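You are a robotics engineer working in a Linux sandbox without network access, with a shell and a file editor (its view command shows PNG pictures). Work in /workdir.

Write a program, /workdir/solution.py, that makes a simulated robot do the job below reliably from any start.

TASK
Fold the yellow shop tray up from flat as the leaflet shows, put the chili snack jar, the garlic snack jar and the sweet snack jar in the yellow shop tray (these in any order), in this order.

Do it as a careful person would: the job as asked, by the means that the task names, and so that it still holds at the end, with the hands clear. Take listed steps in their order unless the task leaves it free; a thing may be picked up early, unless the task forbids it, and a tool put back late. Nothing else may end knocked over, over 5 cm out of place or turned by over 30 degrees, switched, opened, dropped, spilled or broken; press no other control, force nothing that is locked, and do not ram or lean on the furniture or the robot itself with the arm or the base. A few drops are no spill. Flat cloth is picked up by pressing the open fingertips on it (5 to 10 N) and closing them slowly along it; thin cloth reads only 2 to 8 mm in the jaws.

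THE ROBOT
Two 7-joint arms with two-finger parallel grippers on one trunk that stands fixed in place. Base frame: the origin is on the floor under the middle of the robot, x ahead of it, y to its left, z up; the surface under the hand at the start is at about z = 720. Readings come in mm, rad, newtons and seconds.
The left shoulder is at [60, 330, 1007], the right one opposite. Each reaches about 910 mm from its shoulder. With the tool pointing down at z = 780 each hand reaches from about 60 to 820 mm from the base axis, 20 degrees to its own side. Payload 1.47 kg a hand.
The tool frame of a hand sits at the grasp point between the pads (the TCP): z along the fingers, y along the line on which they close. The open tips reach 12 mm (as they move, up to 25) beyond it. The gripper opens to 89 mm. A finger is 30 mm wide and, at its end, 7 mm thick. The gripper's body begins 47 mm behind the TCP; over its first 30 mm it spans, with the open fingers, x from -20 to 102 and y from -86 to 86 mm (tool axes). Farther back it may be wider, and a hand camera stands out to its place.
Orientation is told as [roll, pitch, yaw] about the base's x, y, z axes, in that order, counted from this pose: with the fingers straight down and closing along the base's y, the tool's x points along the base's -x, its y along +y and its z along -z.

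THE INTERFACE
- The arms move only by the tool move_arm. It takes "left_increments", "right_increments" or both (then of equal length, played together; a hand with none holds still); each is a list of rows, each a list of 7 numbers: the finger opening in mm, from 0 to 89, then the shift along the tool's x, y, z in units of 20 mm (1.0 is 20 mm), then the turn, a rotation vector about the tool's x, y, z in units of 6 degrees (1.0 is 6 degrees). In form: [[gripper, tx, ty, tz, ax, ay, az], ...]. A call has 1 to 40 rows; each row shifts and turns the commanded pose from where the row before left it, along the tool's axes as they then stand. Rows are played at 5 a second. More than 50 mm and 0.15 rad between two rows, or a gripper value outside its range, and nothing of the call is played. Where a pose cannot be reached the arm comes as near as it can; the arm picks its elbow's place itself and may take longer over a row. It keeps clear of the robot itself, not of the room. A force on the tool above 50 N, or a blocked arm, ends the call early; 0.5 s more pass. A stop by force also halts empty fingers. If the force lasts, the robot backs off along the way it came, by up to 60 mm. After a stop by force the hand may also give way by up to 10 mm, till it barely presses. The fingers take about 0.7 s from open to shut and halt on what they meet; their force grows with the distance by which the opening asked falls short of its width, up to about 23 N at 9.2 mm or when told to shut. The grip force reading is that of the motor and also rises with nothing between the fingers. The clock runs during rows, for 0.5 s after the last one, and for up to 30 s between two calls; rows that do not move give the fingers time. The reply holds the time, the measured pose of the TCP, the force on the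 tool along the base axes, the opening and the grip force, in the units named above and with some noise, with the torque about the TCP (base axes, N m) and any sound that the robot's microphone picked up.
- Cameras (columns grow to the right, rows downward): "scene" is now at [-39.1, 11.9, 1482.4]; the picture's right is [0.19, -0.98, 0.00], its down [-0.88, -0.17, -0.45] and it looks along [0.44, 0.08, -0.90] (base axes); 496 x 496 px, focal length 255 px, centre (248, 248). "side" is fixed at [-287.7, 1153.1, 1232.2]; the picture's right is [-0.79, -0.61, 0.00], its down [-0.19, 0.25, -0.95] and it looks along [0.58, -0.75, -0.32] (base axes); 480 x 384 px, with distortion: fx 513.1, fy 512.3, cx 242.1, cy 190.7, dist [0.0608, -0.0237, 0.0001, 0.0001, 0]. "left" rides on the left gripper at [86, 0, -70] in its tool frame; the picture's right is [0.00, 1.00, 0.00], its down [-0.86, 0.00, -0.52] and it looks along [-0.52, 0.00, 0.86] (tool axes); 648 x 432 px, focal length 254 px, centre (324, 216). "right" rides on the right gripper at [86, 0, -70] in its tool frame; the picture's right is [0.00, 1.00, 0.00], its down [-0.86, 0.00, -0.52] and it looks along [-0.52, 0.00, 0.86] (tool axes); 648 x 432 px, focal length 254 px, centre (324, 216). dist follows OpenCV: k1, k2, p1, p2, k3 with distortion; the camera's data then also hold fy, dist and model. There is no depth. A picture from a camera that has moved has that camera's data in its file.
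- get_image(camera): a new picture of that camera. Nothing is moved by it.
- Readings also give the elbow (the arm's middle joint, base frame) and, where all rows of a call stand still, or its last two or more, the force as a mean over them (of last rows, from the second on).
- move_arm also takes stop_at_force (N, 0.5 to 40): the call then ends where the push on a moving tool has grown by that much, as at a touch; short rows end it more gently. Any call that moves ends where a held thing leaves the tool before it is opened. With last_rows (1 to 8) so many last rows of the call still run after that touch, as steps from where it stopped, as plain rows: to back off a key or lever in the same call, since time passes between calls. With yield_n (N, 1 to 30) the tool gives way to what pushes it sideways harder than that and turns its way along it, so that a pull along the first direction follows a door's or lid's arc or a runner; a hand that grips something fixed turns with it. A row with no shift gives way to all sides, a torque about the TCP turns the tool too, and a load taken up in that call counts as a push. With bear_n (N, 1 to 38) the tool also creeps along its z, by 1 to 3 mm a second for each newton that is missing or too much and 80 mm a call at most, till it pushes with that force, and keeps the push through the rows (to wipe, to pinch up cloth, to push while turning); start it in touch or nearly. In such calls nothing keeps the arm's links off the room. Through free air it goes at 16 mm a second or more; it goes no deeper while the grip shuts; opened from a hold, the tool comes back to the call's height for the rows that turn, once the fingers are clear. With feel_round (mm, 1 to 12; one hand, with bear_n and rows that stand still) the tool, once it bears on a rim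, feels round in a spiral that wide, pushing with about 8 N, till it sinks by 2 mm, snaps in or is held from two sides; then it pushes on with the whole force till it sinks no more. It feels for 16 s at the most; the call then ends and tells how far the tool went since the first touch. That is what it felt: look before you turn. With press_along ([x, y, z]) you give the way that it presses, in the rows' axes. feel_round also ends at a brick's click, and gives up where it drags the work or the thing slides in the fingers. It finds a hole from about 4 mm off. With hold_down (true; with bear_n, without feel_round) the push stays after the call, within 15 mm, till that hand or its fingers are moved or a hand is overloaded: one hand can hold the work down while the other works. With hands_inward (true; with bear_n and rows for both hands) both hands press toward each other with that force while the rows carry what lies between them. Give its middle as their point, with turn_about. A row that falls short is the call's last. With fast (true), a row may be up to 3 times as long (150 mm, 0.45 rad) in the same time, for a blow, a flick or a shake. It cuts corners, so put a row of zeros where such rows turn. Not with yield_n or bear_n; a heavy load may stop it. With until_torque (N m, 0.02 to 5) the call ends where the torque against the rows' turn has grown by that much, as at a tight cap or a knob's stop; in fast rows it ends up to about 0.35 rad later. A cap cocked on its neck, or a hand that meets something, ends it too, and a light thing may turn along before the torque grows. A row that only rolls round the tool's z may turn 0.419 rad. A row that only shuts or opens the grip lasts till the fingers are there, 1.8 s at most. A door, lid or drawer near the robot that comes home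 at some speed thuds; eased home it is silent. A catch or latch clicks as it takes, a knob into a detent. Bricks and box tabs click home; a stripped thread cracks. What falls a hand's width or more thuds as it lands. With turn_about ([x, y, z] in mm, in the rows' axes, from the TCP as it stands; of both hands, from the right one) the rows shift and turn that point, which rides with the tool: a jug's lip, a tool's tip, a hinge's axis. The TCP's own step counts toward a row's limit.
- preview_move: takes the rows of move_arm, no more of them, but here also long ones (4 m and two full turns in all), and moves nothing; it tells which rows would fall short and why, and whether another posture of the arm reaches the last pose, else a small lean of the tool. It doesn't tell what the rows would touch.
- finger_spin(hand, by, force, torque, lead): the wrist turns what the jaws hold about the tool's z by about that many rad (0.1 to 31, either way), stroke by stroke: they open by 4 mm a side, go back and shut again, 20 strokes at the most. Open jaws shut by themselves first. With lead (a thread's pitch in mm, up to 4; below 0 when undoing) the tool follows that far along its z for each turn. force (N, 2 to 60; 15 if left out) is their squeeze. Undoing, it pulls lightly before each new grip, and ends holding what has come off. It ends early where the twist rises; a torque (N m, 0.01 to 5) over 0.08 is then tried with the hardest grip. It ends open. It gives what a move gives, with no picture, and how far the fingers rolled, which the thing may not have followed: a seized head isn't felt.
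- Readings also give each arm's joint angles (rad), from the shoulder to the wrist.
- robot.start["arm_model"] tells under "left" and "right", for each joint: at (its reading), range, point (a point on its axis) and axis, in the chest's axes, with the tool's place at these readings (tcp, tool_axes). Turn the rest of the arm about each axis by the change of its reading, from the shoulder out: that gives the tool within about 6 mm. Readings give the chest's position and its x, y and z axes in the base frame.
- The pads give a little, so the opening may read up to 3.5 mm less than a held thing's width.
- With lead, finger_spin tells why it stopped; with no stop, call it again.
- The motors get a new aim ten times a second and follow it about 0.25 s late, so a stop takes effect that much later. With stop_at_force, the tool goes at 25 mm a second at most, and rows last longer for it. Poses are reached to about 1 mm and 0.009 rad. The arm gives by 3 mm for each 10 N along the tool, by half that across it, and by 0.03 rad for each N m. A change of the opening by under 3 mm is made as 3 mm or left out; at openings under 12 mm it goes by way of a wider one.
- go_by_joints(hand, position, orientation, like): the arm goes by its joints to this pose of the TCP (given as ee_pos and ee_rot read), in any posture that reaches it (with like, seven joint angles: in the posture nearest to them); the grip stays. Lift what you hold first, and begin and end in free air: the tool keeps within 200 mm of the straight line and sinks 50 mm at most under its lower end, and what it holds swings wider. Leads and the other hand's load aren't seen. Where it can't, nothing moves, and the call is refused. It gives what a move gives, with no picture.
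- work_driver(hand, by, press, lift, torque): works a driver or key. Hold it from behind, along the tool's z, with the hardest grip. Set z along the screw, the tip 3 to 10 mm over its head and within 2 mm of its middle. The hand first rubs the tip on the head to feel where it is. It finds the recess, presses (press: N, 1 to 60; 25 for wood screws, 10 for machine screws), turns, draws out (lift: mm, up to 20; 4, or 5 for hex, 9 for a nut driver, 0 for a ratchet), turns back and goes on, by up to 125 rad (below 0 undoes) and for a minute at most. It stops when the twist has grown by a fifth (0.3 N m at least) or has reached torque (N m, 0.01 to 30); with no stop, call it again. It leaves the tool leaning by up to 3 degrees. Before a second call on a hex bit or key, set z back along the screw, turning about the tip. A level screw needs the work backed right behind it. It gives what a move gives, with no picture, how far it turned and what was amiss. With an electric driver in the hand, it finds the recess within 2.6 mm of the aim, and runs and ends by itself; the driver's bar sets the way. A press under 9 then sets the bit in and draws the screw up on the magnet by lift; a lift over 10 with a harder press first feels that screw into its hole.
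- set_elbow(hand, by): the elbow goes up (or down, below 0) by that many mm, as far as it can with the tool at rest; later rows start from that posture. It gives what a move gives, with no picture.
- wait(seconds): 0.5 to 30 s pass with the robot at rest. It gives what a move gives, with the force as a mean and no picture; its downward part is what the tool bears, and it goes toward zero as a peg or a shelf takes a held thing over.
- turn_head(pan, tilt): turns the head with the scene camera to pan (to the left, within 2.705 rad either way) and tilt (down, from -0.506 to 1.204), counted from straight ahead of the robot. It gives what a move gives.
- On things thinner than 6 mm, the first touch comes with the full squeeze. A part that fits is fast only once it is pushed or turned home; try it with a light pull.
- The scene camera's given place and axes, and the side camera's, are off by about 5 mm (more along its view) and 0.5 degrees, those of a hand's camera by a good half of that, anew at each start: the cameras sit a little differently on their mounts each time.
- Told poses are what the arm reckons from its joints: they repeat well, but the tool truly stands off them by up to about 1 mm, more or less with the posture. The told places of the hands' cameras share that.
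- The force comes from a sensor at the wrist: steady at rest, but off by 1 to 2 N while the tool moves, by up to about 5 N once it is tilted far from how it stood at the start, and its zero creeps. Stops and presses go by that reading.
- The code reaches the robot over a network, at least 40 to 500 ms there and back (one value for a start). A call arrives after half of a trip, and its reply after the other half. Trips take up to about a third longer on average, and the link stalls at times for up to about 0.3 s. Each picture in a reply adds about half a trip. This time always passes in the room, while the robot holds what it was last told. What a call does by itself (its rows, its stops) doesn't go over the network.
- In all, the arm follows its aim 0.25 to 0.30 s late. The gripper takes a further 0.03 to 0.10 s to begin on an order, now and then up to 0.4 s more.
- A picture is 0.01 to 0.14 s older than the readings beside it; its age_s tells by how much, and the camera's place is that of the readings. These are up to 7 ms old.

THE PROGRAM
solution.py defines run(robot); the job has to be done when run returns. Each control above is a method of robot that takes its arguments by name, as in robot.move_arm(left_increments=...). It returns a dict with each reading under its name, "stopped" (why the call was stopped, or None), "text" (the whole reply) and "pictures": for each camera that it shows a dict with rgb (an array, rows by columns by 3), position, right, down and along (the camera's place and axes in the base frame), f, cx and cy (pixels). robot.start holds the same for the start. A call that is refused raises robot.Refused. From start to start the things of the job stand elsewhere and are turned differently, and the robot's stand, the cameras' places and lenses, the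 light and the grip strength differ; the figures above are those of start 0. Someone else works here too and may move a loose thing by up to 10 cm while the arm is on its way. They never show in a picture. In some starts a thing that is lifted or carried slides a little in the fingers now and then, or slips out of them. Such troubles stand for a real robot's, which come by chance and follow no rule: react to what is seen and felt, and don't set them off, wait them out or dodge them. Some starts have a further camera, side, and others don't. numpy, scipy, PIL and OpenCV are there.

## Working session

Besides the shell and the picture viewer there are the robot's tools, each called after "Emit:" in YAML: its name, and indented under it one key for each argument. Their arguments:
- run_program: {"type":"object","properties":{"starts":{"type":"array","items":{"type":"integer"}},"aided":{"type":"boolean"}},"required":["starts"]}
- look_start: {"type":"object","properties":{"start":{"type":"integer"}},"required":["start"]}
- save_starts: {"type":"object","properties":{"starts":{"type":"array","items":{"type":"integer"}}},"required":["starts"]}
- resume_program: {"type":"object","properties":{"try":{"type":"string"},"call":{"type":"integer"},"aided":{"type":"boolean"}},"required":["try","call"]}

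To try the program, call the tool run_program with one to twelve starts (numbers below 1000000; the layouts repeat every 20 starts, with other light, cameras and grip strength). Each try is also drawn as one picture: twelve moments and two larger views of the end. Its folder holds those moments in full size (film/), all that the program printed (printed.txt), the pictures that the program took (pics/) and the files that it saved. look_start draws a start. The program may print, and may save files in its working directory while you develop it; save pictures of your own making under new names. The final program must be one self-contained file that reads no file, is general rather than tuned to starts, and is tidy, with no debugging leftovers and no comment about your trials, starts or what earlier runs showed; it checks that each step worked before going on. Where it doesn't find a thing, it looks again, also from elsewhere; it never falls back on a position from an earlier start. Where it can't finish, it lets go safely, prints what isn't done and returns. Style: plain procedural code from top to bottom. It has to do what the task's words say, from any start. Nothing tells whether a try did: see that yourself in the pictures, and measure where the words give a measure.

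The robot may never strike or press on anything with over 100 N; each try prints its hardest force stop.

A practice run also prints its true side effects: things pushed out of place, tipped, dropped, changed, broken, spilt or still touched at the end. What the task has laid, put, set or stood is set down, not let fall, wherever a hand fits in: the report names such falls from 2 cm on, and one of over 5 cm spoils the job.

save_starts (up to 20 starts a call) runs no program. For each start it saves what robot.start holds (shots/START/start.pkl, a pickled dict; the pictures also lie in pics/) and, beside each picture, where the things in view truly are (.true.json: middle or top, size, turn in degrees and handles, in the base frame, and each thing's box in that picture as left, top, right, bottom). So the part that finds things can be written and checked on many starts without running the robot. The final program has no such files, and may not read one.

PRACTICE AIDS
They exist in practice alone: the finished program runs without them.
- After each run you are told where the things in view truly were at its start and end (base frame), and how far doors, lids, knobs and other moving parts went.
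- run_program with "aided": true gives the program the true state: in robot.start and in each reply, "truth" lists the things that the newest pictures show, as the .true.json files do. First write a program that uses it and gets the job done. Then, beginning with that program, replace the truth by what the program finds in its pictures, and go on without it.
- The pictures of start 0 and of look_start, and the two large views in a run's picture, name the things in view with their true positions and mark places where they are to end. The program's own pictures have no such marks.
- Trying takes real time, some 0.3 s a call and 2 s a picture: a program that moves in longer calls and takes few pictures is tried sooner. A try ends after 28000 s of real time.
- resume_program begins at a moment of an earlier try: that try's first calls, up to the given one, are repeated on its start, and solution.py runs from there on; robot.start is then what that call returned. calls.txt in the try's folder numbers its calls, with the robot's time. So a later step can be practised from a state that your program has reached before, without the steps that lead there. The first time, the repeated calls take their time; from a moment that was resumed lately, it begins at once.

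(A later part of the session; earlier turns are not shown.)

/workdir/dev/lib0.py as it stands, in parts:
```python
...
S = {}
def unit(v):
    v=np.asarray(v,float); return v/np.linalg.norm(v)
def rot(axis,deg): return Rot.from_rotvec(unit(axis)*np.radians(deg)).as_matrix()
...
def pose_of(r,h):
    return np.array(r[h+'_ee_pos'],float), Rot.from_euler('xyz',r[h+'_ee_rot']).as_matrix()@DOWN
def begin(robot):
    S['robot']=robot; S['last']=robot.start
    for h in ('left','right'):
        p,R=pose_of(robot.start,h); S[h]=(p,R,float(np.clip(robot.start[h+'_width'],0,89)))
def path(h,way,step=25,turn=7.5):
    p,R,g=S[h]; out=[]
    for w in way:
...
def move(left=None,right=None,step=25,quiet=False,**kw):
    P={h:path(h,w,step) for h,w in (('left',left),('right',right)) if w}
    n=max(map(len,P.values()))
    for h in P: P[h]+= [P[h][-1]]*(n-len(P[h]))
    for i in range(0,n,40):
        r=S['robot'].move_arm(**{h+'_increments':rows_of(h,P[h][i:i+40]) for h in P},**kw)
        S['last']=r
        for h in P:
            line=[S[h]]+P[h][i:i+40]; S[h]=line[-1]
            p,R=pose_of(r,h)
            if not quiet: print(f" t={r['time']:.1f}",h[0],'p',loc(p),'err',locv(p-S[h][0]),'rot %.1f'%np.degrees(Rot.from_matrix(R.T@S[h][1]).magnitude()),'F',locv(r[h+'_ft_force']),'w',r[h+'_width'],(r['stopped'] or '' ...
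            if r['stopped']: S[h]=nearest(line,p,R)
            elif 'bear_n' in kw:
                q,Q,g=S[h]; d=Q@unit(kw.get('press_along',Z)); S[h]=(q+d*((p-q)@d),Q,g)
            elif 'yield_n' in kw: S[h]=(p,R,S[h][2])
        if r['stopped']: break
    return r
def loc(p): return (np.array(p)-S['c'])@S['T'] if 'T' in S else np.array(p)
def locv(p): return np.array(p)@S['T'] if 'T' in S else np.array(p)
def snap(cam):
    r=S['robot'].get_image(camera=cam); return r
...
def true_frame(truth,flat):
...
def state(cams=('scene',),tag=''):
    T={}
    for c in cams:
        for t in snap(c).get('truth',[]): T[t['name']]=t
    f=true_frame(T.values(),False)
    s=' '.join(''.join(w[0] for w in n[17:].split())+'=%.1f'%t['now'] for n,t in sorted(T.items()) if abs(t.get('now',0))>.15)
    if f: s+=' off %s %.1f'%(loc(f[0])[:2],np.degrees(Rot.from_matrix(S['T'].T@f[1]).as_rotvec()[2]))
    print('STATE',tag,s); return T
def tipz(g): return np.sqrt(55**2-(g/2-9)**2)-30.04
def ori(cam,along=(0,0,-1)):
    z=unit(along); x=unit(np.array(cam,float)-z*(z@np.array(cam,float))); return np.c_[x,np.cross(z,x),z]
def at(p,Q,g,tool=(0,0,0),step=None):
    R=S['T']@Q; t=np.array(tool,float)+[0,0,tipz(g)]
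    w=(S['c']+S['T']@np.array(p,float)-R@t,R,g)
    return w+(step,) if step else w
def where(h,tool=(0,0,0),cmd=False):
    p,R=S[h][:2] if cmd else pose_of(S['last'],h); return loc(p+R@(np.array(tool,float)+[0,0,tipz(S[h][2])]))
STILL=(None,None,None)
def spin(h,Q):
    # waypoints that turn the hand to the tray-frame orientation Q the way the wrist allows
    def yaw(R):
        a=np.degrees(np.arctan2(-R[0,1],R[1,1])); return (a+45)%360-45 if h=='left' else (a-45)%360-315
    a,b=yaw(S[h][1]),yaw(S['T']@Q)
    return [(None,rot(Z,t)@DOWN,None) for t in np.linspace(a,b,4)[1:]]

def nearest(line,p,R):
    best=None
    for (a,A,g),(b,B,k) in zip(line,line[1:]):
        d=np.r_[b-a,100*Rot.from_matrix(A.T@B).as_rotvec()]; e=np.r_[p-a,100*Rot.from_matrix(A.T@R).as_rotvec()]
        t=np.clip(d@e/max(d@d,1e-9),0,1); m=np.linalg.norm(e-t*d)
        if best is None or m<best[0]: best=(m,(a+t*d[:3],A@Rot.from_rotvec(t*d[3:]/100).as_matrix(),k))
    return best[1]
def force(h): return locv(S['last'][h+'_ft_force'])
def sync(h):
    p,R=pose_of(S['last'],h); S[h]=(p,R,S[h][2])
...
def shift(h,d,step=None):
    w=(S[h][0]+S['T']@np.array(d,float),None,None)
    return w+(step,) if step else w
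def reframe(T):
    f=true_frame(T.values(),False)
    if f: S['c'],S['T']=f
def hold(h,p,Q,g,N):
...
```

```bash
cd /workdir; cat runs/009_start1/calls.txt | head -8; python3 - <<'E'
s=open('dev/lib0.py').read()
s=s.replace("        S['last']=r\n","        S['last']=r\n        ex=[l for l in r['text'].split('\\n') if not l.startswith(('left_','right_','time','chest','head','left joints','right joints'))]\n        if ex: print('  NOTE',ex)\n")
open('dev/lib0.py','w').write(s)
E
cat > dev/e9.py <<'E'
def run(robot):
    begin(robot)
    S['c'],S['T']=true_frame(snap('scene')['truth'],True)
    h='left'
    def rep(tag):
        r=S['last']; w=r[h+'_width']; p,R=pose_of(r,h); q,Q,g=S[h]
        print(tag,'B',loc(p+R@[0,-w/2,tipz(w)]),'A',loc(p+R@[0,w/2,tipz(w)]),'err',locv(p-q),np.degrees(locv(Rot.from_matrix(R@Q.T).as_rotvec())),'F',force(h)-f0,w,r[h+'_gripper_force'],end=' '); state(('left',))
    u=0
    def wp(phi,g,gap=0,dz=0):
        a=np.radians(phi); B=np.array([u,-56.5-(53+gap)*np.cos(a)-1.3*np.sin(a),1.5+53*np.sin(a)-1.3*np.cos(a)])
        t=np.degrees(np.arcsin((B[2]-3.2)/(g+4*(B[2]>3.2))))
        return at(B+[0,0,dz],rot(X,-t)@ori(-X),g,(0,-g/2,0))
    f0=force(h); rep('0')
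    move(left=[wp(0,82,4,-6)+(3,),STILL,STILL],quiet=True); rep('down')
    move(left=[wp(0,76,0,-6),wp(0,73,0,-6),STILL,STILL],quiet=True); rep('shut')
    for a,g in ((1,73),(2,73),(4,73),(4,70),(7,70),(10,70),(10,67),(13,67)):
        move(left=[wp(a,g,0,-6)]+[STILL]*2,quiet=True); rep((a,g))
E
cat dev/lib0.py dev/e9.py > solution.py
```

```text
1 8.4 s move_arm
2 11.4 s move_arm
3 12.9 s move_arm
4 14.7 s move_arm
5 16.1 s move_arm
6 16.2 s get_image
7 18.3 s move_arm
8 18.4 s get_image
```

Emit:
resume_program:
  try: "009_start1"
  call: 3
  aided: true

```text
start 1: the program ran to its end; ended at 29 s after 22 calls; force stops 0; side effects: shop tray is still touched; picture: runs/010_start1/film.png
truly, at the start (base frame, mm): yellow shop tray middle [503.0, 183.0, 721.0], turned -84.0 degrees; chili snack jar middle [553.0, -129.0, 758.0], turned -83.0 degrees; yellow shop tray inside top [507.0, 183.0, 723.0], turned -84.0 degrees; garlic snack jar middle [466.0, -139.0, 758.0], turned -83.0 degrees; sweet snack jar middle [378.0, -150.0, 758.0], turned -83.0 degrees; jar board middle [466.0, -139.0, 726.0], turned -83.0 degrees; yellow shop tray right inner wall middle [522.0, -11.0, 721.0], turned to -0.0 degrees (shut 90.0, open 0.0); yellow shop tray right wall top middle [519.0, 19.0, 721.0], turned to -0.0 degrees (shut 90.0, open 0.0); yellow shop tray front wall middle [421.0, 175.0, 721.0], turned to -0.0 degrees (shut 90.0, open 0.0); yellow shop tray right front ear middle [435.0, 46.0, 721.0], turned to 0.0 degrees (shut 90.0, open 0.0); yellow shop tray left front ear middle [409.0, 304.0, 721.0], turned to -0.0 degrees (shut 90.0, open 0.0); yellow shop tray right outer wall middle [516.0, 48.0, 721.0], turned to 0.0 degrees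 (shut 90.0, open 0.0); yellow shop tray left outer wall middle [490.0, 317.0, 721.0], turned to 0.0 degrees (shut 90.0, open 0.0); yellow shop tray left wall top middle [487.0, 347.0, 721.0], turned to -0.0 degrees (shut 90.0, open 0.0); yellow shop tray back wall middle [586.0, 191.0, 721.0], turned to -0.0 degrees (shut 90.0, open 0.0); yellow shop tray left inner wall middle [485.0, 376.0, 721.0], turned to -0.0 degrees (shut 90.0, open 0.0)
truly, at the end (base frame, mm): yellow shop tray middle [504.0, 182.0, 721.0], turned -84.0 degrees; chili snack jar middle [553.0, -129.0, 758.0], turned -83.0 degrees; yellow shop tray inside top [508.0, 182.0, 723.0], turned -84.0 degrees; garlic snack jar middle [466.0, -139.0, 758.0], turned -83.0 degrees; sweet snack jar middle [378.0, -150.0, 758.0], turned -83.0 degrees; yellow shop tray front wall middle [421.0, 174.0, 722.0], turned to 1.1 degrees (shut 90.0, open 0.0); yellow shop tray right front ear middle [435.0, 45.0, 722.0], turned to 0.0 degrees (shut 90.0, open 0.0); yellow shop tray left front ear middle [410.0, 303.0, 722.0], turned to 0.0 degrees (shut 90.0, open 0.0); yellow shop tray right outer wall middle [517.0, 47.0, 722.0], turned to 0.0 degrees (shut 90.0, open 0.0); yellow shop tray left outer wall middle [491.0, 316.0, 722.0], turned to 0.0 degrees (shut 90.0, open 0.0); yellow shop tray back wall middle [587.0, 190.0, 722.0], turned to 0.0 degrees (shut 90.0, open 0.0); yellow shop tray right wall top middle [520.0, 18.0, 722.0], turned to -0.0 degrees (shut 90.0, open 0.0); yellow shop tray left wall top middle [488.0, 346.0, 722.0], turned to -0.0 degrees (shut 90.0, open 0.0); yellow shop tray right back ear middle [598.0, 61.0, 722.0], turned to 0.0 degrees (shut 90.0, open 0.0); yellow shop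 tray left back ear middle [573.0, 319.0, 722.0], turned to 0.0 degrees (shut 90.0, open 0.0); yellow shop tray right inner wall middle [523.0, -11.0, 722.0], turned to -0.0 degrees (shut 90.0, open 0.0)
truly, parts that move: yellow shop tray right inner wall turns from 90 (shut) to 0 (open) degrees: -0 at the start, -0 to -0 on the way, -0 at the end; yellow shop tray right wall top turns from 90 (shut) to 0 (open) degrees: -0 at the start, -0 to -0 on the way, -0 at the end; yellow shop tray front wall turns from 90 (shut) to 0 (open) degrees: -0 at the start, -0 to 1.6 on the way, 1.1 at the end; yellow shop tray right front ear turns from 90 (shut) to 0 (open) degrees: 0 at the start, 0 to 0 on the way, 0 at the end; yellow shop tray left front ear turns from 90 (shut) to 0 (open) degrees: -0 at the start, -0 to -0 on the way, 0 at the end; yellow shop tray right outer wall turns from 90 (shut) to 0 (open) degrees: 0 at the start, 0 to 0 on the way, 0 at the end; yellow shop tray left outer wall turns from 90 (shut) to 0 (open) degrees: 0 at the start, 0 to 0 on the way, 0 at the end; yellow shop tray left wall top turns from 90 (shut) to 0 (open) degrees: -0 at the start, -0 to -0 on the way, -0 at the end
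0 B [   0.1 -113.5    3.5] A [  0.3 -31.5   6.4] err [0. 0. 0.] [0. 0. 0.] F [0. 0. 0.] 82.0 0.2 STATE   off [0.2 0.1] -0.0
down B [   0.  -113.8    0.1] A [  0.4 -29.8   2.8] err [0.2 0.8 5. ] [-0.3  0.1 -0.3] F [-2.8 -2.6 12.9] 84.0 5.9 STATE   off [0.2 0.1] -0.0
shut B [   0.7 -109.9    0.3] A [  0.9 -35.9   2.8] err [0.8 0.3 5.5] [-0.4  0.  -0.1] F [-2.2 -3.7 16.7] 74.0 7.3 STATE   off [ 0.7 -0.7] -0.1
(1, 73) B [   0.7 -109.8    0.2] A [  0.9 -35.8   2.6] err [0.8 0.1 5. ] [ 0.3 -0.  -0.1] F [-0.9 -3.4 12. ] 74.0 6.6 STATE   off [ 0.7 -0.7] -0.1
(2, 73) B [   0.7 -109.9    0.3] A [  0.9 -35.4   2.6] err [0.7 0.1 4.4] [ 0.8 -0.3 -0.1] F [-1.3 -3.1 11. ] 74.5 7.5 STATE   off [ 0.7 -0.7] -0.1
(4, 73) B [   1.  -109.2    1.9] A [  1.2 -35.2   2.5] err [1.  0.4 4.3] [ 1.  -0.2 -0.1] F [-1.6 -2.6  9. ] 74.0 6.6 STATE  fw=1.5 off [1. 0.] -0.0
(4, 70) B [   1.  -107.4    2. ] A [  1.  -36.6   2.8] err [0.9 2.1 4.6] [ 1.2 -0.1  0. ] F [-0.1 -0.5  8.8] 70.8 5.2 STATE  fw=1.6 off [0.7 1.9] -0.0
  NOTE ['stopped in row 3 (left hand): the held thing left the tool; the commanded pose is now the measured one']
(7, 70) B [   1.6 -104.8    5. ] A [  1.4 -35.6   3.2] err [1.4 3.7 5.3] [ 1.2 -0.4  0.1] F [-0.  -0.5  1.5] 69.2 0.3 STATE  fw=1.1 off [1.  2.1] 0.1
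(10, 70) B [   1.3 -104.7    8. ] A [  1.4 -35.6   3.4] err [1.2 3.6 5.5] [ 1.  -0.6  0. ] F [-0.5 -0.2  2.3] 69.2 0.5 STATE  fw=1.1 off [1.  2.1] 0.1
(10, 67) B [   1.4 -104.2    7.6] A [  1.3 -37.8   3.1] err [1.2 4.2 5. ] [ 1.1 -0.4  0.1] F [-0.5  0.4  2.4] 66.5 0.4 STATE  fw=1.1 off [1.  0.8] -0.0
(13, 67) B [   1.4 -104.6   10.6] A [  1.4 -38.5   3.6] err [1.2 3.3 5.3] [ 1.2 -0.6  0. ] F [-0.2  0.2  2.4] 66.5 0.6 STATE  fw=1.1 off [1.  0.6] 0.2
```

```bash
cd /workdir; python3 - <<'E'
s=open('dev/lib0.py').read()
s=s.replace("            if r['stopped']: S[h]=nearest(line,p,R)\n","            if r['stopped']: S[h]=nearest(line,p,R) if 'line' in r['stopped'] else (p,R,S[h][2])\n")
open('dev/lib0.py','w').write(s)
E
cat > dev/e10.py <<'E'
def run(robot):
    begin(robot)
    S['c'],S['T']=true_frame(robot.start['truth'],True)
    QH=ori(Y); h='left'
    move(left=spin('left',ori(-X)),right=spin('right',QH),quiet=True)
    g=50; Q=rot(X,5)@ori(-X); tool=(0,-g/2,0); u=0; F=8
    move(right=[at([65,85,30],QH,89)],left=[at([u,-118,60],Q,g,tool)],quiet=True)
    hold('right',(65,85),QH,89,28)
    def rep(tag): print(tag,'tip',np.round(where(h,tool),2),'F',force(h)-f0,'H',force('right'),end=' ')
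    move(left=[at([u,-116,4],Q,g,tool,15),STILL,STILL],quiet=True); sync(h); f0=force(h)
    reframe(state())
    move(left=[at([u,-110,1.2],Q,g,tool,2),at([u,-107,1.2],Q,g,tool,1),STILL,STILL],quiet=True)
    for i in range(5):
        rep('in'); print(); f=-(force(h)-f0)[1]
        if f>F-.7: break
        move(left=[shift(h,[0,min(3,(F-f)*.55),0],1),STILL,STILL],quiet=True)
    pre=where(h,tool,True)[1]-where(h,tool)[1]; p0=where(h,tool,True); rad=53-pre; print('pre',pre)
    for a0,a1 in ((0,4),(4,8),(8,12),(12,18),(18,26),(26,40)):
        move(left=[at(p0+[0,rad*(1-np.cos(a)),rad*np.sin(a)],Q,g,tool) for a in np.radians(np.arange(a0+2,a1+1,2))]+[STILL]*2,quiet=True); rep(a1)
        T=state(('left',))
    move(left=[shift(h,[0,-20,0],4)],quiet=True); sync(h); T=state(('scene','left')); reframe(T)
    if T['yellow shop tray front wall']['now']<5: return
    Q=rot(X,25)@ori(-X)
    move(left=[at([u,-114,4],Q,g,tool),STILL,STILL],quiet=True); f0=force(h)
    tool=(0,-g/2,-8)
    def edge(a): a=np.radians(a); return [u,-56.5-53*np.cos(a)-1.5*np.sin(a),1.5+53*np.sin(a)-1.5*np.cos(a)]
    for tgt in (60,90,105):
        now=T['yellow shop tray front wall']['now']
        move(left=[at(edge(a),Q,g,tool) for a in np.linspace(max(now,12),tgt,10)]+[STILL]*3,quiet=True); rep(tgt); state(('left',))
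        move(left=[shift(h,[0,-35,-10],8),STILL,STILL],quiet=True); T=state(('scene','left'))
    robot.wait(seconds=15); state(('left',))
E
cat dev/lib0.py dev/e10.py > solution.py
```

```text
(no output)
```

Emit:
run_program:
  starts: [1]
  aided: true

```text
start 1: the program ran to its end; ended at 47 s after 31 calls; force stops 0; side effects: shop tray back is still touched; shop tray right back ear is still touched; picture: runs/011_start1/film.png
truly, at the start (base frame, mm): yellow shop tray middle [503.0, 183.0, 721.0], turned -84.0 degrees; chili snack jar middle [553.0, -129.0, 758.0], turned -83.0 degrees; yellow shop tray inside top [507.0, 183.0, 723.0], turned -84.0 degrees; garlic snack jar middle [466.0, -139.0, 758.0], turned -83.0 degrees; sweet snack jar middle [378.0, -150.0, 758.0], turned -83.0 degrees; jar board middle [466.0, -139.0, 726.0], turned -83.0 degrees; yellow shop tray right inner wall middle [522.0, -11.0, 721.0], turned to -0.0 degrees (shut 90.0, open 0.0); yellow shop tray right wall top middle [519.0, 19.0, 721.0], turned to -0.0 degrees (shut 90.0, open 0.0); yellow shop tray front wall middle [421.0, 175.0, 721.0], turned to -0.0 degrees (shut 90.0, open 0.0); yellow shop tray right front ear middle [435.0, 46.0, 721.0], turned to 0.0 degrees (shut 90.0, open 0.0); yellow shop tray left front ear middle [409.0, 304.0, 721.0], turned to -0.0 degrees (shut 90.0, open 0.0); yellow shop tray right outer wall middle [516.0, 48.0, 721.0], turned to 0.0 degrees (shut 90.0, open 0.0); yellow shop tray left outer wall middle [490.0, 317.0, 721.0], turned to 0.0 degrees (shut 90.0, open 0.0); yellow shop tray left wall top middle [487.0, 347.0, 721.0], turned to -0.0 degrees (shut 90.0, open 0.0); yellow shop tray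 back wall middle [586.0, 191.0, 721.0], turned to -0.0 degrees (shut 90.0, open 0.0); yellow shop tray left inner wall middle [485.0, 376.0, 721.0], turned to -0.0 degrees (shut 90.0, open 0.0)
truly, at the end (base frame, mm): yellow shop tray middle [505.0, 184.0, 722.0], turned -84.0 degrees; chili snack jar middle [553.0, -129.0, 758.0], turned -83.0 degrees; yellow shop tray inside top [509.0, 184.0, 723.0], turned -84.0 degrees; garlic snack jar middle [466.0, -139.0, 758.0], turned -83.0 degrees; sweet snack jar middle [378.0, -150.0, 758.0], turned -83.0 degrees; yellow shop tray front wall middle [423.0, 176.0, 722.0], turned to -0.0 degrees (shut 90.0, open 0.0); yellow shop tray right back ear middle [599.0, 63.0, 721.0], turned to -0.0 degrees (shut 90.0, open 0.0); yellow shop tray back wall middle [588.0, 192.0, 721.0], turned to -0.0 degrees (shut 90.0, open 0.0); yellow shop tray right outer wall middle [519.0, 50.0, 722.0], turned to 0.0 degrees (shut 90.0, open 0.0); yellow shop tray right wall top middle [521.0, 20.0, 722.0], turned to -0.0 degrees (shut 90.0, open 0.0); yellow shop tray right front ear middle [437.0, 47.0, 722.0], turned to 0.0 degrees (shut 90.0, open 0.0); yellow shop tray left front ear middle [412.0, 305.0, 722.0], turned to 0.0 degrees (shut 90.0, open 0.0); yellow shop tray right inner wall middle [524.0, -9.0, 722.0], turned to -0.0 degrees (shut 90.0, open 0.0); yellow shop tray left outer wall middle [492.0, 318.0, 722.0], turned to -0.0 degrees (shut 90.0, open 0.0); yellow shop tray left wall top middle [489.0, 348.0, 722.0], turned to -0.0 degrees (shut 90.0, open 0.0); yellow shop tray left back ear middle [574.0, 321.0, 722.0], turned to 0.0 degrees (shut 90.0, open 0.0)
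truly, parts that move: yellow shop tray right inner wall turns from 90 (shut) to 0 (open) degrees: -0 at the start, -0 to -0 on the way, -0 at the end; yellow shop tray right wall top turns from 90 (shut) to 0 (open) degrees: -0 at the start, -0 to -0 on the way, -0 at the end; yellow shop tray front wall turns from 90 (shut) to 0 (open) degrees: -0 at the start, -0 to -0 on the way, -0 at the end; yellow shop tray right front ear turns from 90 (shut) to 0 (open) degrees: 0 at the start, 0 to 0 on the way, 0 at the end; yellow shop tray left front ear turns from 90 (shut) to 0 (open) degrees: -0 at the start, -0 to -0 on the way, 0 at the end; yellow shop tray right outer wall turns from 90 (shut) to 0 (open) degrees: 0 at the start, 0 to 0 on the way, 0 at the end; yellow shop tray left outer wall turns from 90 (shut) to 0 (open) degrees: 0 at the start, 0 to 0 on the way, -0 at the end; yellow shop tray left wall top turns from 90 (shut) to 0 (open) degrees: -0 at the start, -0 to -0 on the way, -0 at the end
hold [ 2.  -3.9 10.6] 8.231120253056702
hold [ 5.4 -8.3 26.4] 21.743072521129648
hold [ 2.4 -3.8 25.1] 23.061181584429505
hold [ 2.8 -3.1 28.1] 25.62600388008434
STATE   off [-0.9  2.2] 0.0
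in tip [   0.1 -108.3    2. ] F [-0.7 -2.3  5. ] H [ 1.3 -0.4 26.7] 
in tip [   0.2 -105.9    2.9] F [-1.  -3.9  6.5] H [ 1.2 -0.2 26.8] 
in tip [   0.1 -103.4    3. ] F [-0.  -4.3  7.1] H [ 1.3 -0.2 26.9] 
in tip [   0.  -101.7    2.9] F [ 0.2 -4.1  7. ] H [ 1.2  0.1 26.7] 
in tip [  0.2 -99.9   2.8] F [ 0.2 -4.2  7. ] H [ 1.4 -0.3 26.9] 
pre 3.061113619983132
4 tip [ -0.2 -95.6   3.7] F [ 0.1 -0.   0.2] H [ 1.7 -0.5 27.2] STATE   off [0. 0.] 0.0
8 tip [  0.2 -95.    7.7] F [-0.1  0.3 -0.1] H [ 1.6 -0.8 27. ] STATE   off [0. 0.] 0.0
12 tip [ -0.3 -94.9  10.7] F [ 0.1  0.1 -0.1] H [ 1.6 -0.7 27. ] STATE   off [0. 0.] 0.0
18 tip [  0.  -93.1  16.2] F [-0.1  0.1 -0.2] H [ 1.7 -0.8 27.1] STATE   off [0. 0.] 0.0
26 tip [ -0.3 -91.   22.5] F [-0.1  0.2 -0.1] H [ 1.5 -0.7 27.1] STATE   off [0. 0.] 0.0
40 tip [ -0.7 -84.5  32.9] F [ 0.   0.3 -0.2] H [ 1.6 -0.9 27. ] STATE   off [0. 0.] 0.0
STATE   off [0. 0.] 0.0
```

```bash
cd /workdir; cat runs/011_start1/calls.txt | head -10; cat > dev/e11.py <<'E'
def run(robot):
    begin(robot)
    S['c'],S['T']=true_frame(snap('scene')['truth'],True)
    h='left'; u=0
    def rep(tag): print(tag,'tip',np.round(where(h,tool),2)[1:],'F',force(h)-f0,end=' ')
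    move(left=[shift(h,[0,-15,30])],quiet=True)
    for g,tilt,F in ((0,-3,7),(30,-3,7)):
        Q=rot(X,tilt)@ori(Y); tool=(15,0,0)
        move(left=[at([u,-120,30],Q,g,tool),at([u,-116,4],Q,g,tool,15),STILL,STILL],quiet=True); sync(h); f0=force(h)
        move(left=[at([u,-111,0.5],Q,g,tool,2),at([u,-109,0.5],Q,g,tool,1),STILL,STILL],quiet=True)
        for i in range(6):
            rep('in'); print(); f=-(force(h)-f0)[1]
            if f>F-.7 or where(h,tool)[2]>2: break
            move(left=[shift(h,[0,min(1.5,(F-f)*.55),0.2*max(0,(force(h)-f0)[2])],1),STILL,STILL],quiet=True)
        pre=where(h,tool,True)[1]-where(h,tool)[1]; p0=where(h,tool,True); rad=53-pre; print('pre',pre)
        for a0,a1 in ((0,2),(2,4),(4,8),(8,12),(12,18),(18,26),(26,40)):
            move(left=[at(p0+[0,rad*(1-np.cos(a)),rad*np.sin(a)],Q,g,tool) for a in np.radians(np.arange(a0+1,a1+.1,1))]+[STILL]*2,quiet=True); rep(a1)
            T=state(('left',))
            if np.linalg.norm(force(h)-f0)<.8: break
        move(left=[shift(h,[0,-20,0],4)],quiet=True); sync(h); T=state(('scene','left')); reframe(T)
        if T['yellow shop tray front wall']['now']>5: return
E
cat dev/lib0.py dev/e11.py > solution.py
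```

```text
1 8.4 s move_arm
2 12.3 s move_arm
3 13.3 s move_arm
4 15.3 s move_arm
5 17.1 s move_arm
6 18.4 s move_arm
7 19.6 s move_arm
8 20.8 s move_arm
9 22.6 s move_arm
10 22.7 s get_image
```

Emit:
resume_program:
  try: "011_start1"
  call: 8
  aided: true

```text
start 1: the program ran to its end; ended at 78 s after 47 calls; force stops 0; side effects: shop tray back is still touched; shop tray right back ear is still touched; picture: runs/012_start1/film.png
truly, at the start (base frame, mm): yellow shop tray middle [503.0, 183.0, 721.0], turned -84.0 degrees; chili snack jar middle [553.0, -129.0, 758.0], turned -83.0 degrees; yellow shop tray inside top [507.0, 183.0, 723.0], turned -84.0 degrees; garlic snack jar middle [466.0, -139.0, 758.0], turned -83.0 degrees; sweet snack jar middle [378.0, -150.0, 758.0], turned -83.0 degrees; jar board middle [466.0, -139.0, 726.0], turned -83.0 degrees; yellow shop tray right inner wall middle [522.0, -11.0, 721.0], turned to -0.0 degrees (shut 90.0, open 0.0); yellow shop tray right wall top middle [519.0, 19.0, 721.0], turned to -0.0 degrees (shut 90.0, open 0.0); yellow shop tray front wall middle [421.0, 175.0, 721.0], turned to -0.0 degrees (shut 90.0, open 0.0); yellow shop tray right front ear middle [435.0, 46.0, 721.0], turned to 0.0 degrees (shut 90.0, open 0.0); yellow shop tray left front ear middle [409.0, 304.0, 721.0], turned to -0.0 degrees (shut 90.0, open 0.0); yellow shop tray right outer wall middle [516.0, 48.0, 721.0], turned to 0.0 degrees (shut 90.0, open 0.0); yellow shop tray left outer wall middle [490.0, 317.0, 721.0], turned to 0.0 degrees (shut 90.0, open 0.0); yellow shop tray left wall top middle [487.0, 347.0, 721.0], turned to -0.0 degrees (shut 90.0, open 0.0); yellow shop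 tray back wall middle [586.0, 191.0, 721.0], turned to -0.0 degrees (shut 90.0, open 0.0); yellow shop tray left inner wall middle [485.0, 376.0, 721.0], turned to -0.0 degrees (shut 90.0, open 0.0)
truly, at the end (base frame, mm): yellow shop tray middle [509.0, 187.0, 722.0], turned -86.0 degrees; chili snack jar middle [553.0, -129.0, 758.0], turned -83.0 degrees; yellow shop tray inside top [513.0, 187.0, 723.0], turned -86.0 degrees; garlic snack jar middle [466.0, -139.0, 758.0], turned -83.0 degrees; sweet snack jar middle [378.0, -150.0, 758.0], turned -83.0 degrees; yellow shop tray right back ear middle [600.0, 63.0, 721.0], turned to -0.0 degrees (shut 90.0, open 0.0); yellow shop tray back wall middle [592.0, 192.0, 721.0], turned to 0.0 degrees (shut 90.0, open 0.0); yellow shop tray front wall middle [426.0, 181.0, 722.0], turned to 0.7 degrees (shut 90.0, open 0.0); yellow shop tray right outer wall middle [519.0, 52.0, 722.0], turned to 0.4 degrees (shut 90.0, open 0.0); yellow shop tray right wall top middle [521.0, 22.0, 722.0], turned to -0.0 degrees (shut 90.0, open 0.0); yellow shop tray right front ear middle [437.0, 52.0, 722.0], turned to -0.0 degrees (shut 90.0, open 0.0); yellow shop tray left front ear middle [419.0, 310.0, 722.0], turned to -0.0 degrees (shut 90.0, open 0.0); yellow shop tray right inner wall middle [523.0, -7.0, 722.0], turned to -0.0 degrees (shut 90.0, open 0.0); yellow shop tray left back ear middle [582.0, 321.0, 722.0], turned to 0.0 degrees (shut 90.0, open 0.0); yellow shop tray left outer wall middle [500.0, 321.0, 722.0], turned to 0.5 degrees (shut 90.0, open 0.0); yellow shop tray left wall top middle [498.0, 351.0, 722.0], turned to -0.0 degrees (shut 90.0, open 0.0)
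truly, parts that move: yellow shop tray right inner wall turns from 90 (shut) to 0 (open) degrees: -0 at the start, -0 to -0 on the way, -0 at the end; yellow shop tray right wall top turns from 90 (shut) to 0 (open) degrees: -0 at the start, -0 to -0 on the way, -0 at the end; yellow shop tray front wall turns from 90 (shut) to 0 (open) degrees: -0 at the start, -0 to 3.5 on the way, 0.7 at the end; yellow shop tray right front ear turns from 90 (shut) to 0 (open) degrees: 0 at the start, 0 to 0 on the way, -0 at the end; yellow shop tray left front ear turns from 90 (shut) to 0 (open) degrees: -0 at the start, -0 to -0 on the way, -0 at the end; yellow shop tray right outer wall turns from 90 (shut) to 0 (open) degrees: 0 at the start, 0 to 1.6 on the way, 0.4 at the end; yellow shop tray left outer wall turns from 90 (shut) to 0 (open) degrees: 0 at the start, 0 to 1.5 on the way, 0.5 at the end; yellow shop tray left wall top turns from 90 (shut) to 0 (open) degrees: -0 at the start, -0 to -0 on the way, -0 at the end
in tip [-109.5    0.3] F [-0.3 -1.9  0. ] 
in tip [-109.6    0.2] F [-0.8 -3.7  0.7] 
in tip [-109.5    0.2] F [-1.1 -6.8  2.9] 
pre 3.538728917153591
2 tip [-109.2    0.9] F [-0.4 -5.6 -0.3] STATE  bw=0.3 off [-0.1  0.3] -0.2
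4 tip [-109.2    2. ] F [-0.3 -5.6 -0.4] STATE  bw=0.6 off [-0.1  0.5] -0.2
8 tip [-108.9    5.5] F [-0.6 -5.9 -0.5] STATE  bw=1.8 fw=0.2 row=0.2 off [-0.2  0.7] -0.3
12 tip [-108.5    9.5] F [-1.6 -5.6 -0.3] STATE  bw=3.0 fw=0.5 low=0.4 row=0.5 off [-0.2  0.7] -0.3
18 tip [-108.    14.2] F [-1.4 -7.1 -0.4] STATE  bw=4.5 fw=1.1 low=0.6 row=0.8 off [-0.2  0.7] -0.3
26 tip [-107.3   19. ] F [ -2.  -10.2  -0.1] STATE  bw=6.0 fw=1.7 low=1.0 row=1.1 off [-0.4  1.5] -0.4
40 tip [-104.8   28.5] F [ -3.7 -14.6   1.2] STATE  bw=8.7 fw=3.5 low=1.5 row=1.6 off [-1.   2.8] -0.9
STATE  fw=0.7 low=0.5 row=0.4 off [-0.9  2. ] -0.8
in tip [-109.4    1.3] F [ 0.2 -0.3 -0.2] 
in tip [-109.6    0.4] F [-0.  -3.6  1. ] 
in tip [-109.6    0.4] F [ 1.5 -5.4  2.1] 
in tip [-109.4    0.3] F [ 1.6 -5.8  0.5] 
in tip [-109.4    0.3] F [ 0.3 -5.8  0.8] 
in tip [-109.3    0.4] F [-0.  -7.6  2. ] 
pre 5.499195701603668
2 tip [-109.3    0.6] F [ 0.3 -6.9 -0.2] STATE  fw=0.2 low=0.5 row=0.4 off [-0.2  0.4] -0.3
4 tip [-109.2    2.4] F [-0.2 -7.2 -0.4] STATE  bw=0.7 fw=0.2 low=0.5 row=0.4 off [-0.2  0.4] -0.3
8 tip [-109.     5.9] F [ 0.3 -7.1 -0.6] STATE  bw=1.9 fw=0.2 low=0.5 row=0.4 off [-0.1  0.6] -0.1
12 tip [-108.5    8.8] F [-0.1 -8.3 -0.5] STATE  bw=2.9 fw=0.5 low=0.5 row=0.5 off [-0.1  0.8] -0.1
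18 tip [-108.1   13.1] F [ 0.1 -8.8 -0.4] STATE  bw=4.3 fw=0.9 low=0.6 row=0.8 off [-0.7  1.1] -0.3
26 tip [-107.3   19. ] F [ -1.7 -11.9   0. ] STATE  bw=6.0 fw=1.6 low=0.9 row=1.1 off [-0.9  1.7] -0.4
40 tip [-104.4   27.1] F [ -2.6 -16.7   1.3] STATE  bw=8.4 fw=3.4 low=1.4 row=1.5 off [-1.5  3.1] -0.9
STATE  fw=0.7 low=0.5 row=0.4 off [-1.4  2.3] -1.0
```

```bash
cd /workdir; cat > dev/e12.py <<'E'
def run(robot):
    begin(robot)
    S['c'],S['T']=true_frame(robot.start['truth'],True)
    QH=ori(-Y); h='left'
    g=0; Q=rot(Y,-15)@rot(X,-2)@ori(-Y); tool=(-15,4,0); u=-15; F=7
    move(right=[at([120,0,30],QH,89)],left=[at([u,-118,60],Q,g,tool)],quiet=True)
    hold('right',(120,0),QH,89,28)
    def rep(tag): print(tag,'tip',np.round(where(h,tool),2),'F',force(h)-f0,end=' ')
    reframe(state(('right',)))
    tool=(-15,4,0)
    move(left=[at([u,-116,4],Q,g,tool,15),STILL,STILL],quiet=True); sync(h); f0=force(h)
    move(left=[at([u,-111,0.5],Q,g,tool,2),at([u,-107,0.5],Q,g,tool,1),STILL,STILL],quiet=True)
    for i in range(5):
        rep('in'); print(); f=-(force(h)-f0)[1]
        if f>F-.7 or where(h,tool)[2]>2: break
        move(left=[shift(h,[0,min(2.5,(F-f)*.7),0.2*max(0,(force(h)-f0)[2])],1),STILL,STILL],quiet=True)
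    pre=where(h,tool,True)[1]-where(h,tool)[1]; p0=where(h,tool,True); rad=53-pre; print('pre',pre)
    for a0,a1 in ((0,6),(6,12),(12,20),(20,36),(36,60)):
        move(left=[at(p0+[0,rad*(1-np.cos(a)),rad*np.sin(a)],Q,g,tool) for a in np.radians(np.arange(a0+2,a1+.1,2))]+[STILL]*2,quiet=True); rep(a1)
        T=state(('left',))
    move(left=[shift(h,[0,-6,8],4),shift(h,[0,-25,8],4)],quiet=True); sync(h); T=state(('left',)); reframe(T)
    if T['yellow shop tray front wall']['now']<25: return
    tool=(-15,0,-10)
    def edge(a): a=np.radians(a); return [u,-56.5-53*np.cos(a)-1.5*np.sin(a),1.5+53*np.sin(a)-1.5*np.cos(a)]
    for tgt in (90,100,110):
        now=T['yellow shop tray front wall']['now']
        move(left=[at(edge(a),Q,g,tool) for a in np.linspace(now-12,tgt,10)]+[STILL]*3,quiet=True); rep(tgt); state(('left',))
        move(left=[shift(h,[0,-30,0],8),STILL,STILL],quiet=True); T=state(('left',))
        if T['yellow shop tray front wall']['now']>87: break
    robot.wait(seconds=10); reframe(state(('left',)))
    Q=ori(-Y); tool=(-15,-4,0)
    def ear(a): a=np.radians(a); return [-105-38*np.cos(a)-1.5*np.sin(a),-56.5+38*np.sin(a)-1.5*np.cos(a),35]
    move(left=[at(ear(-35),Q,g,tool)],quiet=True)
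    for a0,a1 in ((-10,45),(20,90),(60,110)):
        move(left=[at(ear(a),Q,g,tool) for a in np.linspace(a0,a1,8)]+[STILL]*3,quiet=True); rep(a1); state(('left',))
        move(left=[at(ear(a),Q,g,tool) for a in np.linspace(a1,a1-45,4)]+[STILL],quiet=True); state(('left',))
E
cat dev/lib0.py dev/e12.py > solution.py
```

```text
(no output)
```

Emit:
run_program:
  starts: [1]
  aided: true

```text
start 1: the program ran to its end; ended at 32 s after 23 calls; force stops 0; side effects: shop tray is still touched; shop tray right roll is still touched; shop tray right inner is still touched; picture: runs/013_start1/film.png
truly, at the start (base frame, mm): yellow shop tray middle [503.0, 183.0, 721.0], turned -84.0 degrees; chili snack jar middle [553.0, -129.0, 758.0], turned -83.0 degrees; yellow shop tray inside top [507.0, 183.0, 723.0], turned -84.0 degrees; garlic snack jar middle [466.0, -139.0, 758.0], turned -83.0 degrees; sweet snack jar middle [378.0, -150.0, 758.0], turned -83.0 degrees; jar board middle [466.0, -139.0, 726.0], turned -83.0 degrees; yellow shop tray right inner wall middle [522.0, -11.0, 721.0], turned to -0.0 degrees (shut 90.0, open 0.0); yellow shop tray right wall top middle [519.0, 19.0, 721.0], turned to -0.0 degrees (shut 90.0, open 0.0); yellow shop tray front wall middle [421.0, 175.0, 721.0], turned to -0.0 degrees (shut 90.0, open 0.0); yellow shop tray right front ear middle [435.0, 46.0, 721.0], turned to 0.0 degrees (shut 90.0, open 0.0); yellow shop tray left front ear middle [409.0, 304.0, 721.0], turned to -0.0 degrees (shut 90.0, open 0.0); yellow shop tray right outer wall middle [516.0, 48.0, 721.0], turned to 0.0 degrees (shut 90.0, open 0.0); yellow shop tray left outer wall middle [490.0, 317.0, 721.0], turned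 to 0.0 degrees (shut 90.0, open 0.0); yellow shop tray left wall top middle [487.0, 347.0, 721.0], turned to -0.0 degrees (shut 90.0, open 0.0); yellow shop tray back wall middle [586.0, 191.0, 721.0], turned to -0.0 degrees (shut 90.0, open 0.0); yellow shop tray left inner wall middle [485.0, 376.0, 721.0], turned to -0.0 degrees (shut 90.0, open 0.0)
truly, at the end (base frame, mm): yellow shop tray middle [505.0, 184.0, 721.0], turned -85.0 degrees; chili snack jar middle [553.0, -129.0, 758.0], turned -83.0 degrees; yellow shop tray inside top [509.0, 184.0, 723.0], turned -85.0 degrees; garlic snack jar middle [466.0, -139.0, 758.0], turned -83.0 degrees; sweet snack jar middle [378.0, -150.0, 758.0], turned -83.0 degrees; yellow shop tray right outer wall middle [517.0, 49.0, 721.0], turned to -0.0 degrees (shut 90.0, open 0.0); yellow shop tray right wall top middle [520.0, 19.0, 721.0], turned to -0.0 degrees (shut 90.0, open 0.0); yellow shop tray right inner wall middle [523.0, -10.0, 721.0], turned to 0.1 degrees (shut 90.0, open 0.0); yellow shop tray right back ear middle [598.0, 62.0, 722.0], turned to 0.0 degrees (shut 90.0, open 0.0); yellow shop tray right front ear middle [435.0, 47.0, 722.0], turned to 0.0 degrees (shut 90.0, open 0.0); yellow shop tray front wall middle [423.0, 176.0, 722.0], turned to 0.6 degrees (shut 90.0, open 0.0); yellow shop tray left front ear middle [413.0, 306.0, 722.0], turned to 0.0 degrees (shut 90.0, open 0.0); yellow shop tray back wall middle [588.0, 191.0, 722.0], turned to 0.0 degrees (shut 90.0, open 0.0); yellow shop tray left outer wall middle [494.0, 318.0, 722.0], turned to 0.0 degrees (shut 90.0, open 0.0); yellow shop tray left wall top middle [491.0, 348.0, 722.0], turned to -0.0 degrees (shut 90.0, open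 0.0); jar board middle [466.0, -139.0, 726.0], turned -83.0 degrees
truly, parts that move: yellow shop tray right inner wall turns from 90 (shut) to 0 (open) degrees: -0 at the start, -0 to 0.1 on the way, 0.1 at the end; yellow shop tray right wall top turns from 90 (shut) to 0 (open) degrees: -0 at the start, -0 to -0 on the way, -0 at the end; yellow shop tray front wall turns from 90 (shut) to 0 (open) degrees: -0 at the start, -0 to 2 on the way, 0.6 at the end; yellow shop tray right front ear turns from 90 (shut) to 0 (open) degrees: 0 at the start, 0 to 0 on the way, 0 at the end; yellow shop tray left front ear turns from 90 (shut) to 0 (open) degrees: -0 at the start, -0 to -0 on the way, 0 at the end; yellow shop tray right outer wall turns from 90 (shut) to 0 (open) degrees: 0 at the start, 0 to 0 on the way, -0 at the end; yellow shop tray left outer wall turns from 90 (shut) to 0 (open) degrees: 0 at the start, 0 to 0 on the way, 0 at the end; yellow shop tray left wall top turns from 90 (shut) to 0 (open) degrees: -0 at the start, -0 to -0 on the way, -0 at the end
hold [ 3.4 -5.  14.1] 8.331168128703325
hold [ 5.2 -6.6 24.4] 16.34438508333335
hold [ 3.8 -4.6 27. ] 18.756258673002094
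hold [ 2.9 -2.5 26.5] 19.451222160290172
STATE   off [-0.6  1.1] 0.0
in tip [ -15.7 -109.7    0. ] F [-1.2 -4.7  2.4] 
in tip [ -15.7 -109.6   -0. ] F [-2.  -6.9  4.4] 
pre 4.215424261037214
6 tip [ -15.3 -108.8    4.3] F [-0.2 -4.1 -1. ] STATE  fw=2.0 off [0.1 0.6] -0.2
12 tip [ -15.3 -104.2   10.5] F [ 0.2  0.1 -0.3] STATE  fw=0.6 off [-0.3  1. ] -0.5
20 tip [ -15.7 -102.3   17.2] F [ 0.   0.2 -0.3] STATE  fw=0.6 off [-0.3  1. ] -0.5
36 tip [-15.  -96.1  29.3] F [-0.2  0.3 -0.4] STATE  fw=0.6 off [-0.3  1. ] -0.5
60 tip [-15.3 -81.   42.5] F [ 0.   0.1 -0.2] STATE  fw=0.6 off [-0.3  1. ] -0.5
STATE  fw=0.6 off [-0.3  1. ] -0.5
```

```bash
cd /workdir; cat >> dev/lib0.py <<'E'
SH={'left':np.array([60,330,1007.]),'right':np.array([60,-330,1007.])}
def mv(h,way,**kw): return move(**{h:way},quiet=True,**kw)
def press(h,p,Q,g,N):
    mv(h,[at([p[0],p[1],4],Q,g,step=15),STILL]); sync(h)
    d=SH[h]-S[h][0]; d[2]=0; d=unit(0.38*unit(d)-Z); S[h+'dir']=d; f0=force(h)
    mv(h,[STILL]*8,bear_n=N,hold_down=True,press_along=list(map(float,S[h][1].T@d)))
    print('press',h,where(h),force(h)-f0,S['last']['time']); sync(h)
def release(h,up=30):
    p=S[h][0]; q=p-12*S[h+'dir']
    mv(h,[(q,None,None,4),STILL]); print('release',where(h),force(h)); sync(h)
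    mv(h,[shift(h,[0,0,up],3)]); print('release',where(h),force(h)); sync(h)
def rep(h,tag,tool=(0,0,0)): print(tag,'tip',where(h,tool),'F',force(h),end=' ')
def cs(a): return np.cos(np.radians(a)),np.sin(np.radians(a))
E
cat > dev/e13.py <<'E'
def run(robot):
    begin(robot)
    S['c'],S['T']=true_frame(robot.start['truth'],True)
    QL=ori(Y); QR=rot(X,-3)@ori(-Y); tool=(-15,0,0)
    move(left=spin('left',QL),quiet=True)
    move(left=[at([-40,90,60],QL,89)],right=[at([55,-120,60],QR,0,tool)],quiet=True)
    press('left',(-40,90),QL,89,24)
    reframe(state(('right',)))
    h='right'; u=55
    mv(h,[at([u,-116,4],QR,0,tool,15),STILL,STILL]); sync(h)
    mv(h,[at([u,-111,0.8],QR,0,tool,2),at([u,-105,1.2],QR,0,tool,1.5),STILL,STILL]); rep(h,'in',tool); print()
    def arc(b): c,s=cs(b); r=161.5-b/30; return at([u,56.5-r*c,1.2+r*s],QR,0,tool)
    for bs in ((1,2.5,5),(8,12,16,20),(25,30,35),(40,45,50)):
        mv(h,[arc(b) for b in bs]+[STILL]*2); rep(h,bs[-1],tool); state(('scene',))
    mv(h,[shift(h,[0,-12,12],6),shift(h,[0,-65,15])]); sync(h); state()
    release('left'); T=state(); reframe(T)
    QL=ori(Y); QR=ori(-Y)
    move(left=[at([-40,90,60],QL,89),at([-30,120,60],QL,0,tool)],right=[at([55,-90,60],QR,89)],quiet=True)
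    press('right',(55,-90),QR,89,24)
    reframe(state(('left',)))
    h='left'; u=-30; tool=(-15,0,-12)
    def edge(b,f): c,s=cs(b); c2,s2=cs(b+f); return at([u,-56.5+113*c+53*c2+1.5*s2,1.5+113*s+53*s2-1.5*c2],QL,0,tool)
    mv(h,[at([u,115,25],QL,0,tool)])
    for bs in (((0,30),(0,40),(3,48),(6,53)),((10,56),(15,58),(20,60)),((25,62),(30,63),(35,64)),((40,66),(45,68),(50,70))):
        mv(h,[edge(*b) for b in bs]+[STILL]*2); rep(h,bs[-1],tool); state(('left',))
    mv(h,[shift(h,[0,15,10],6),shift(h,[0,90,15])]); sync(h); state(('left',))
    release('right'); T=state(); reframe(T)
E
cat dev/lib0.py dev/e13.py > solution.py
```

```text
(no output)
```

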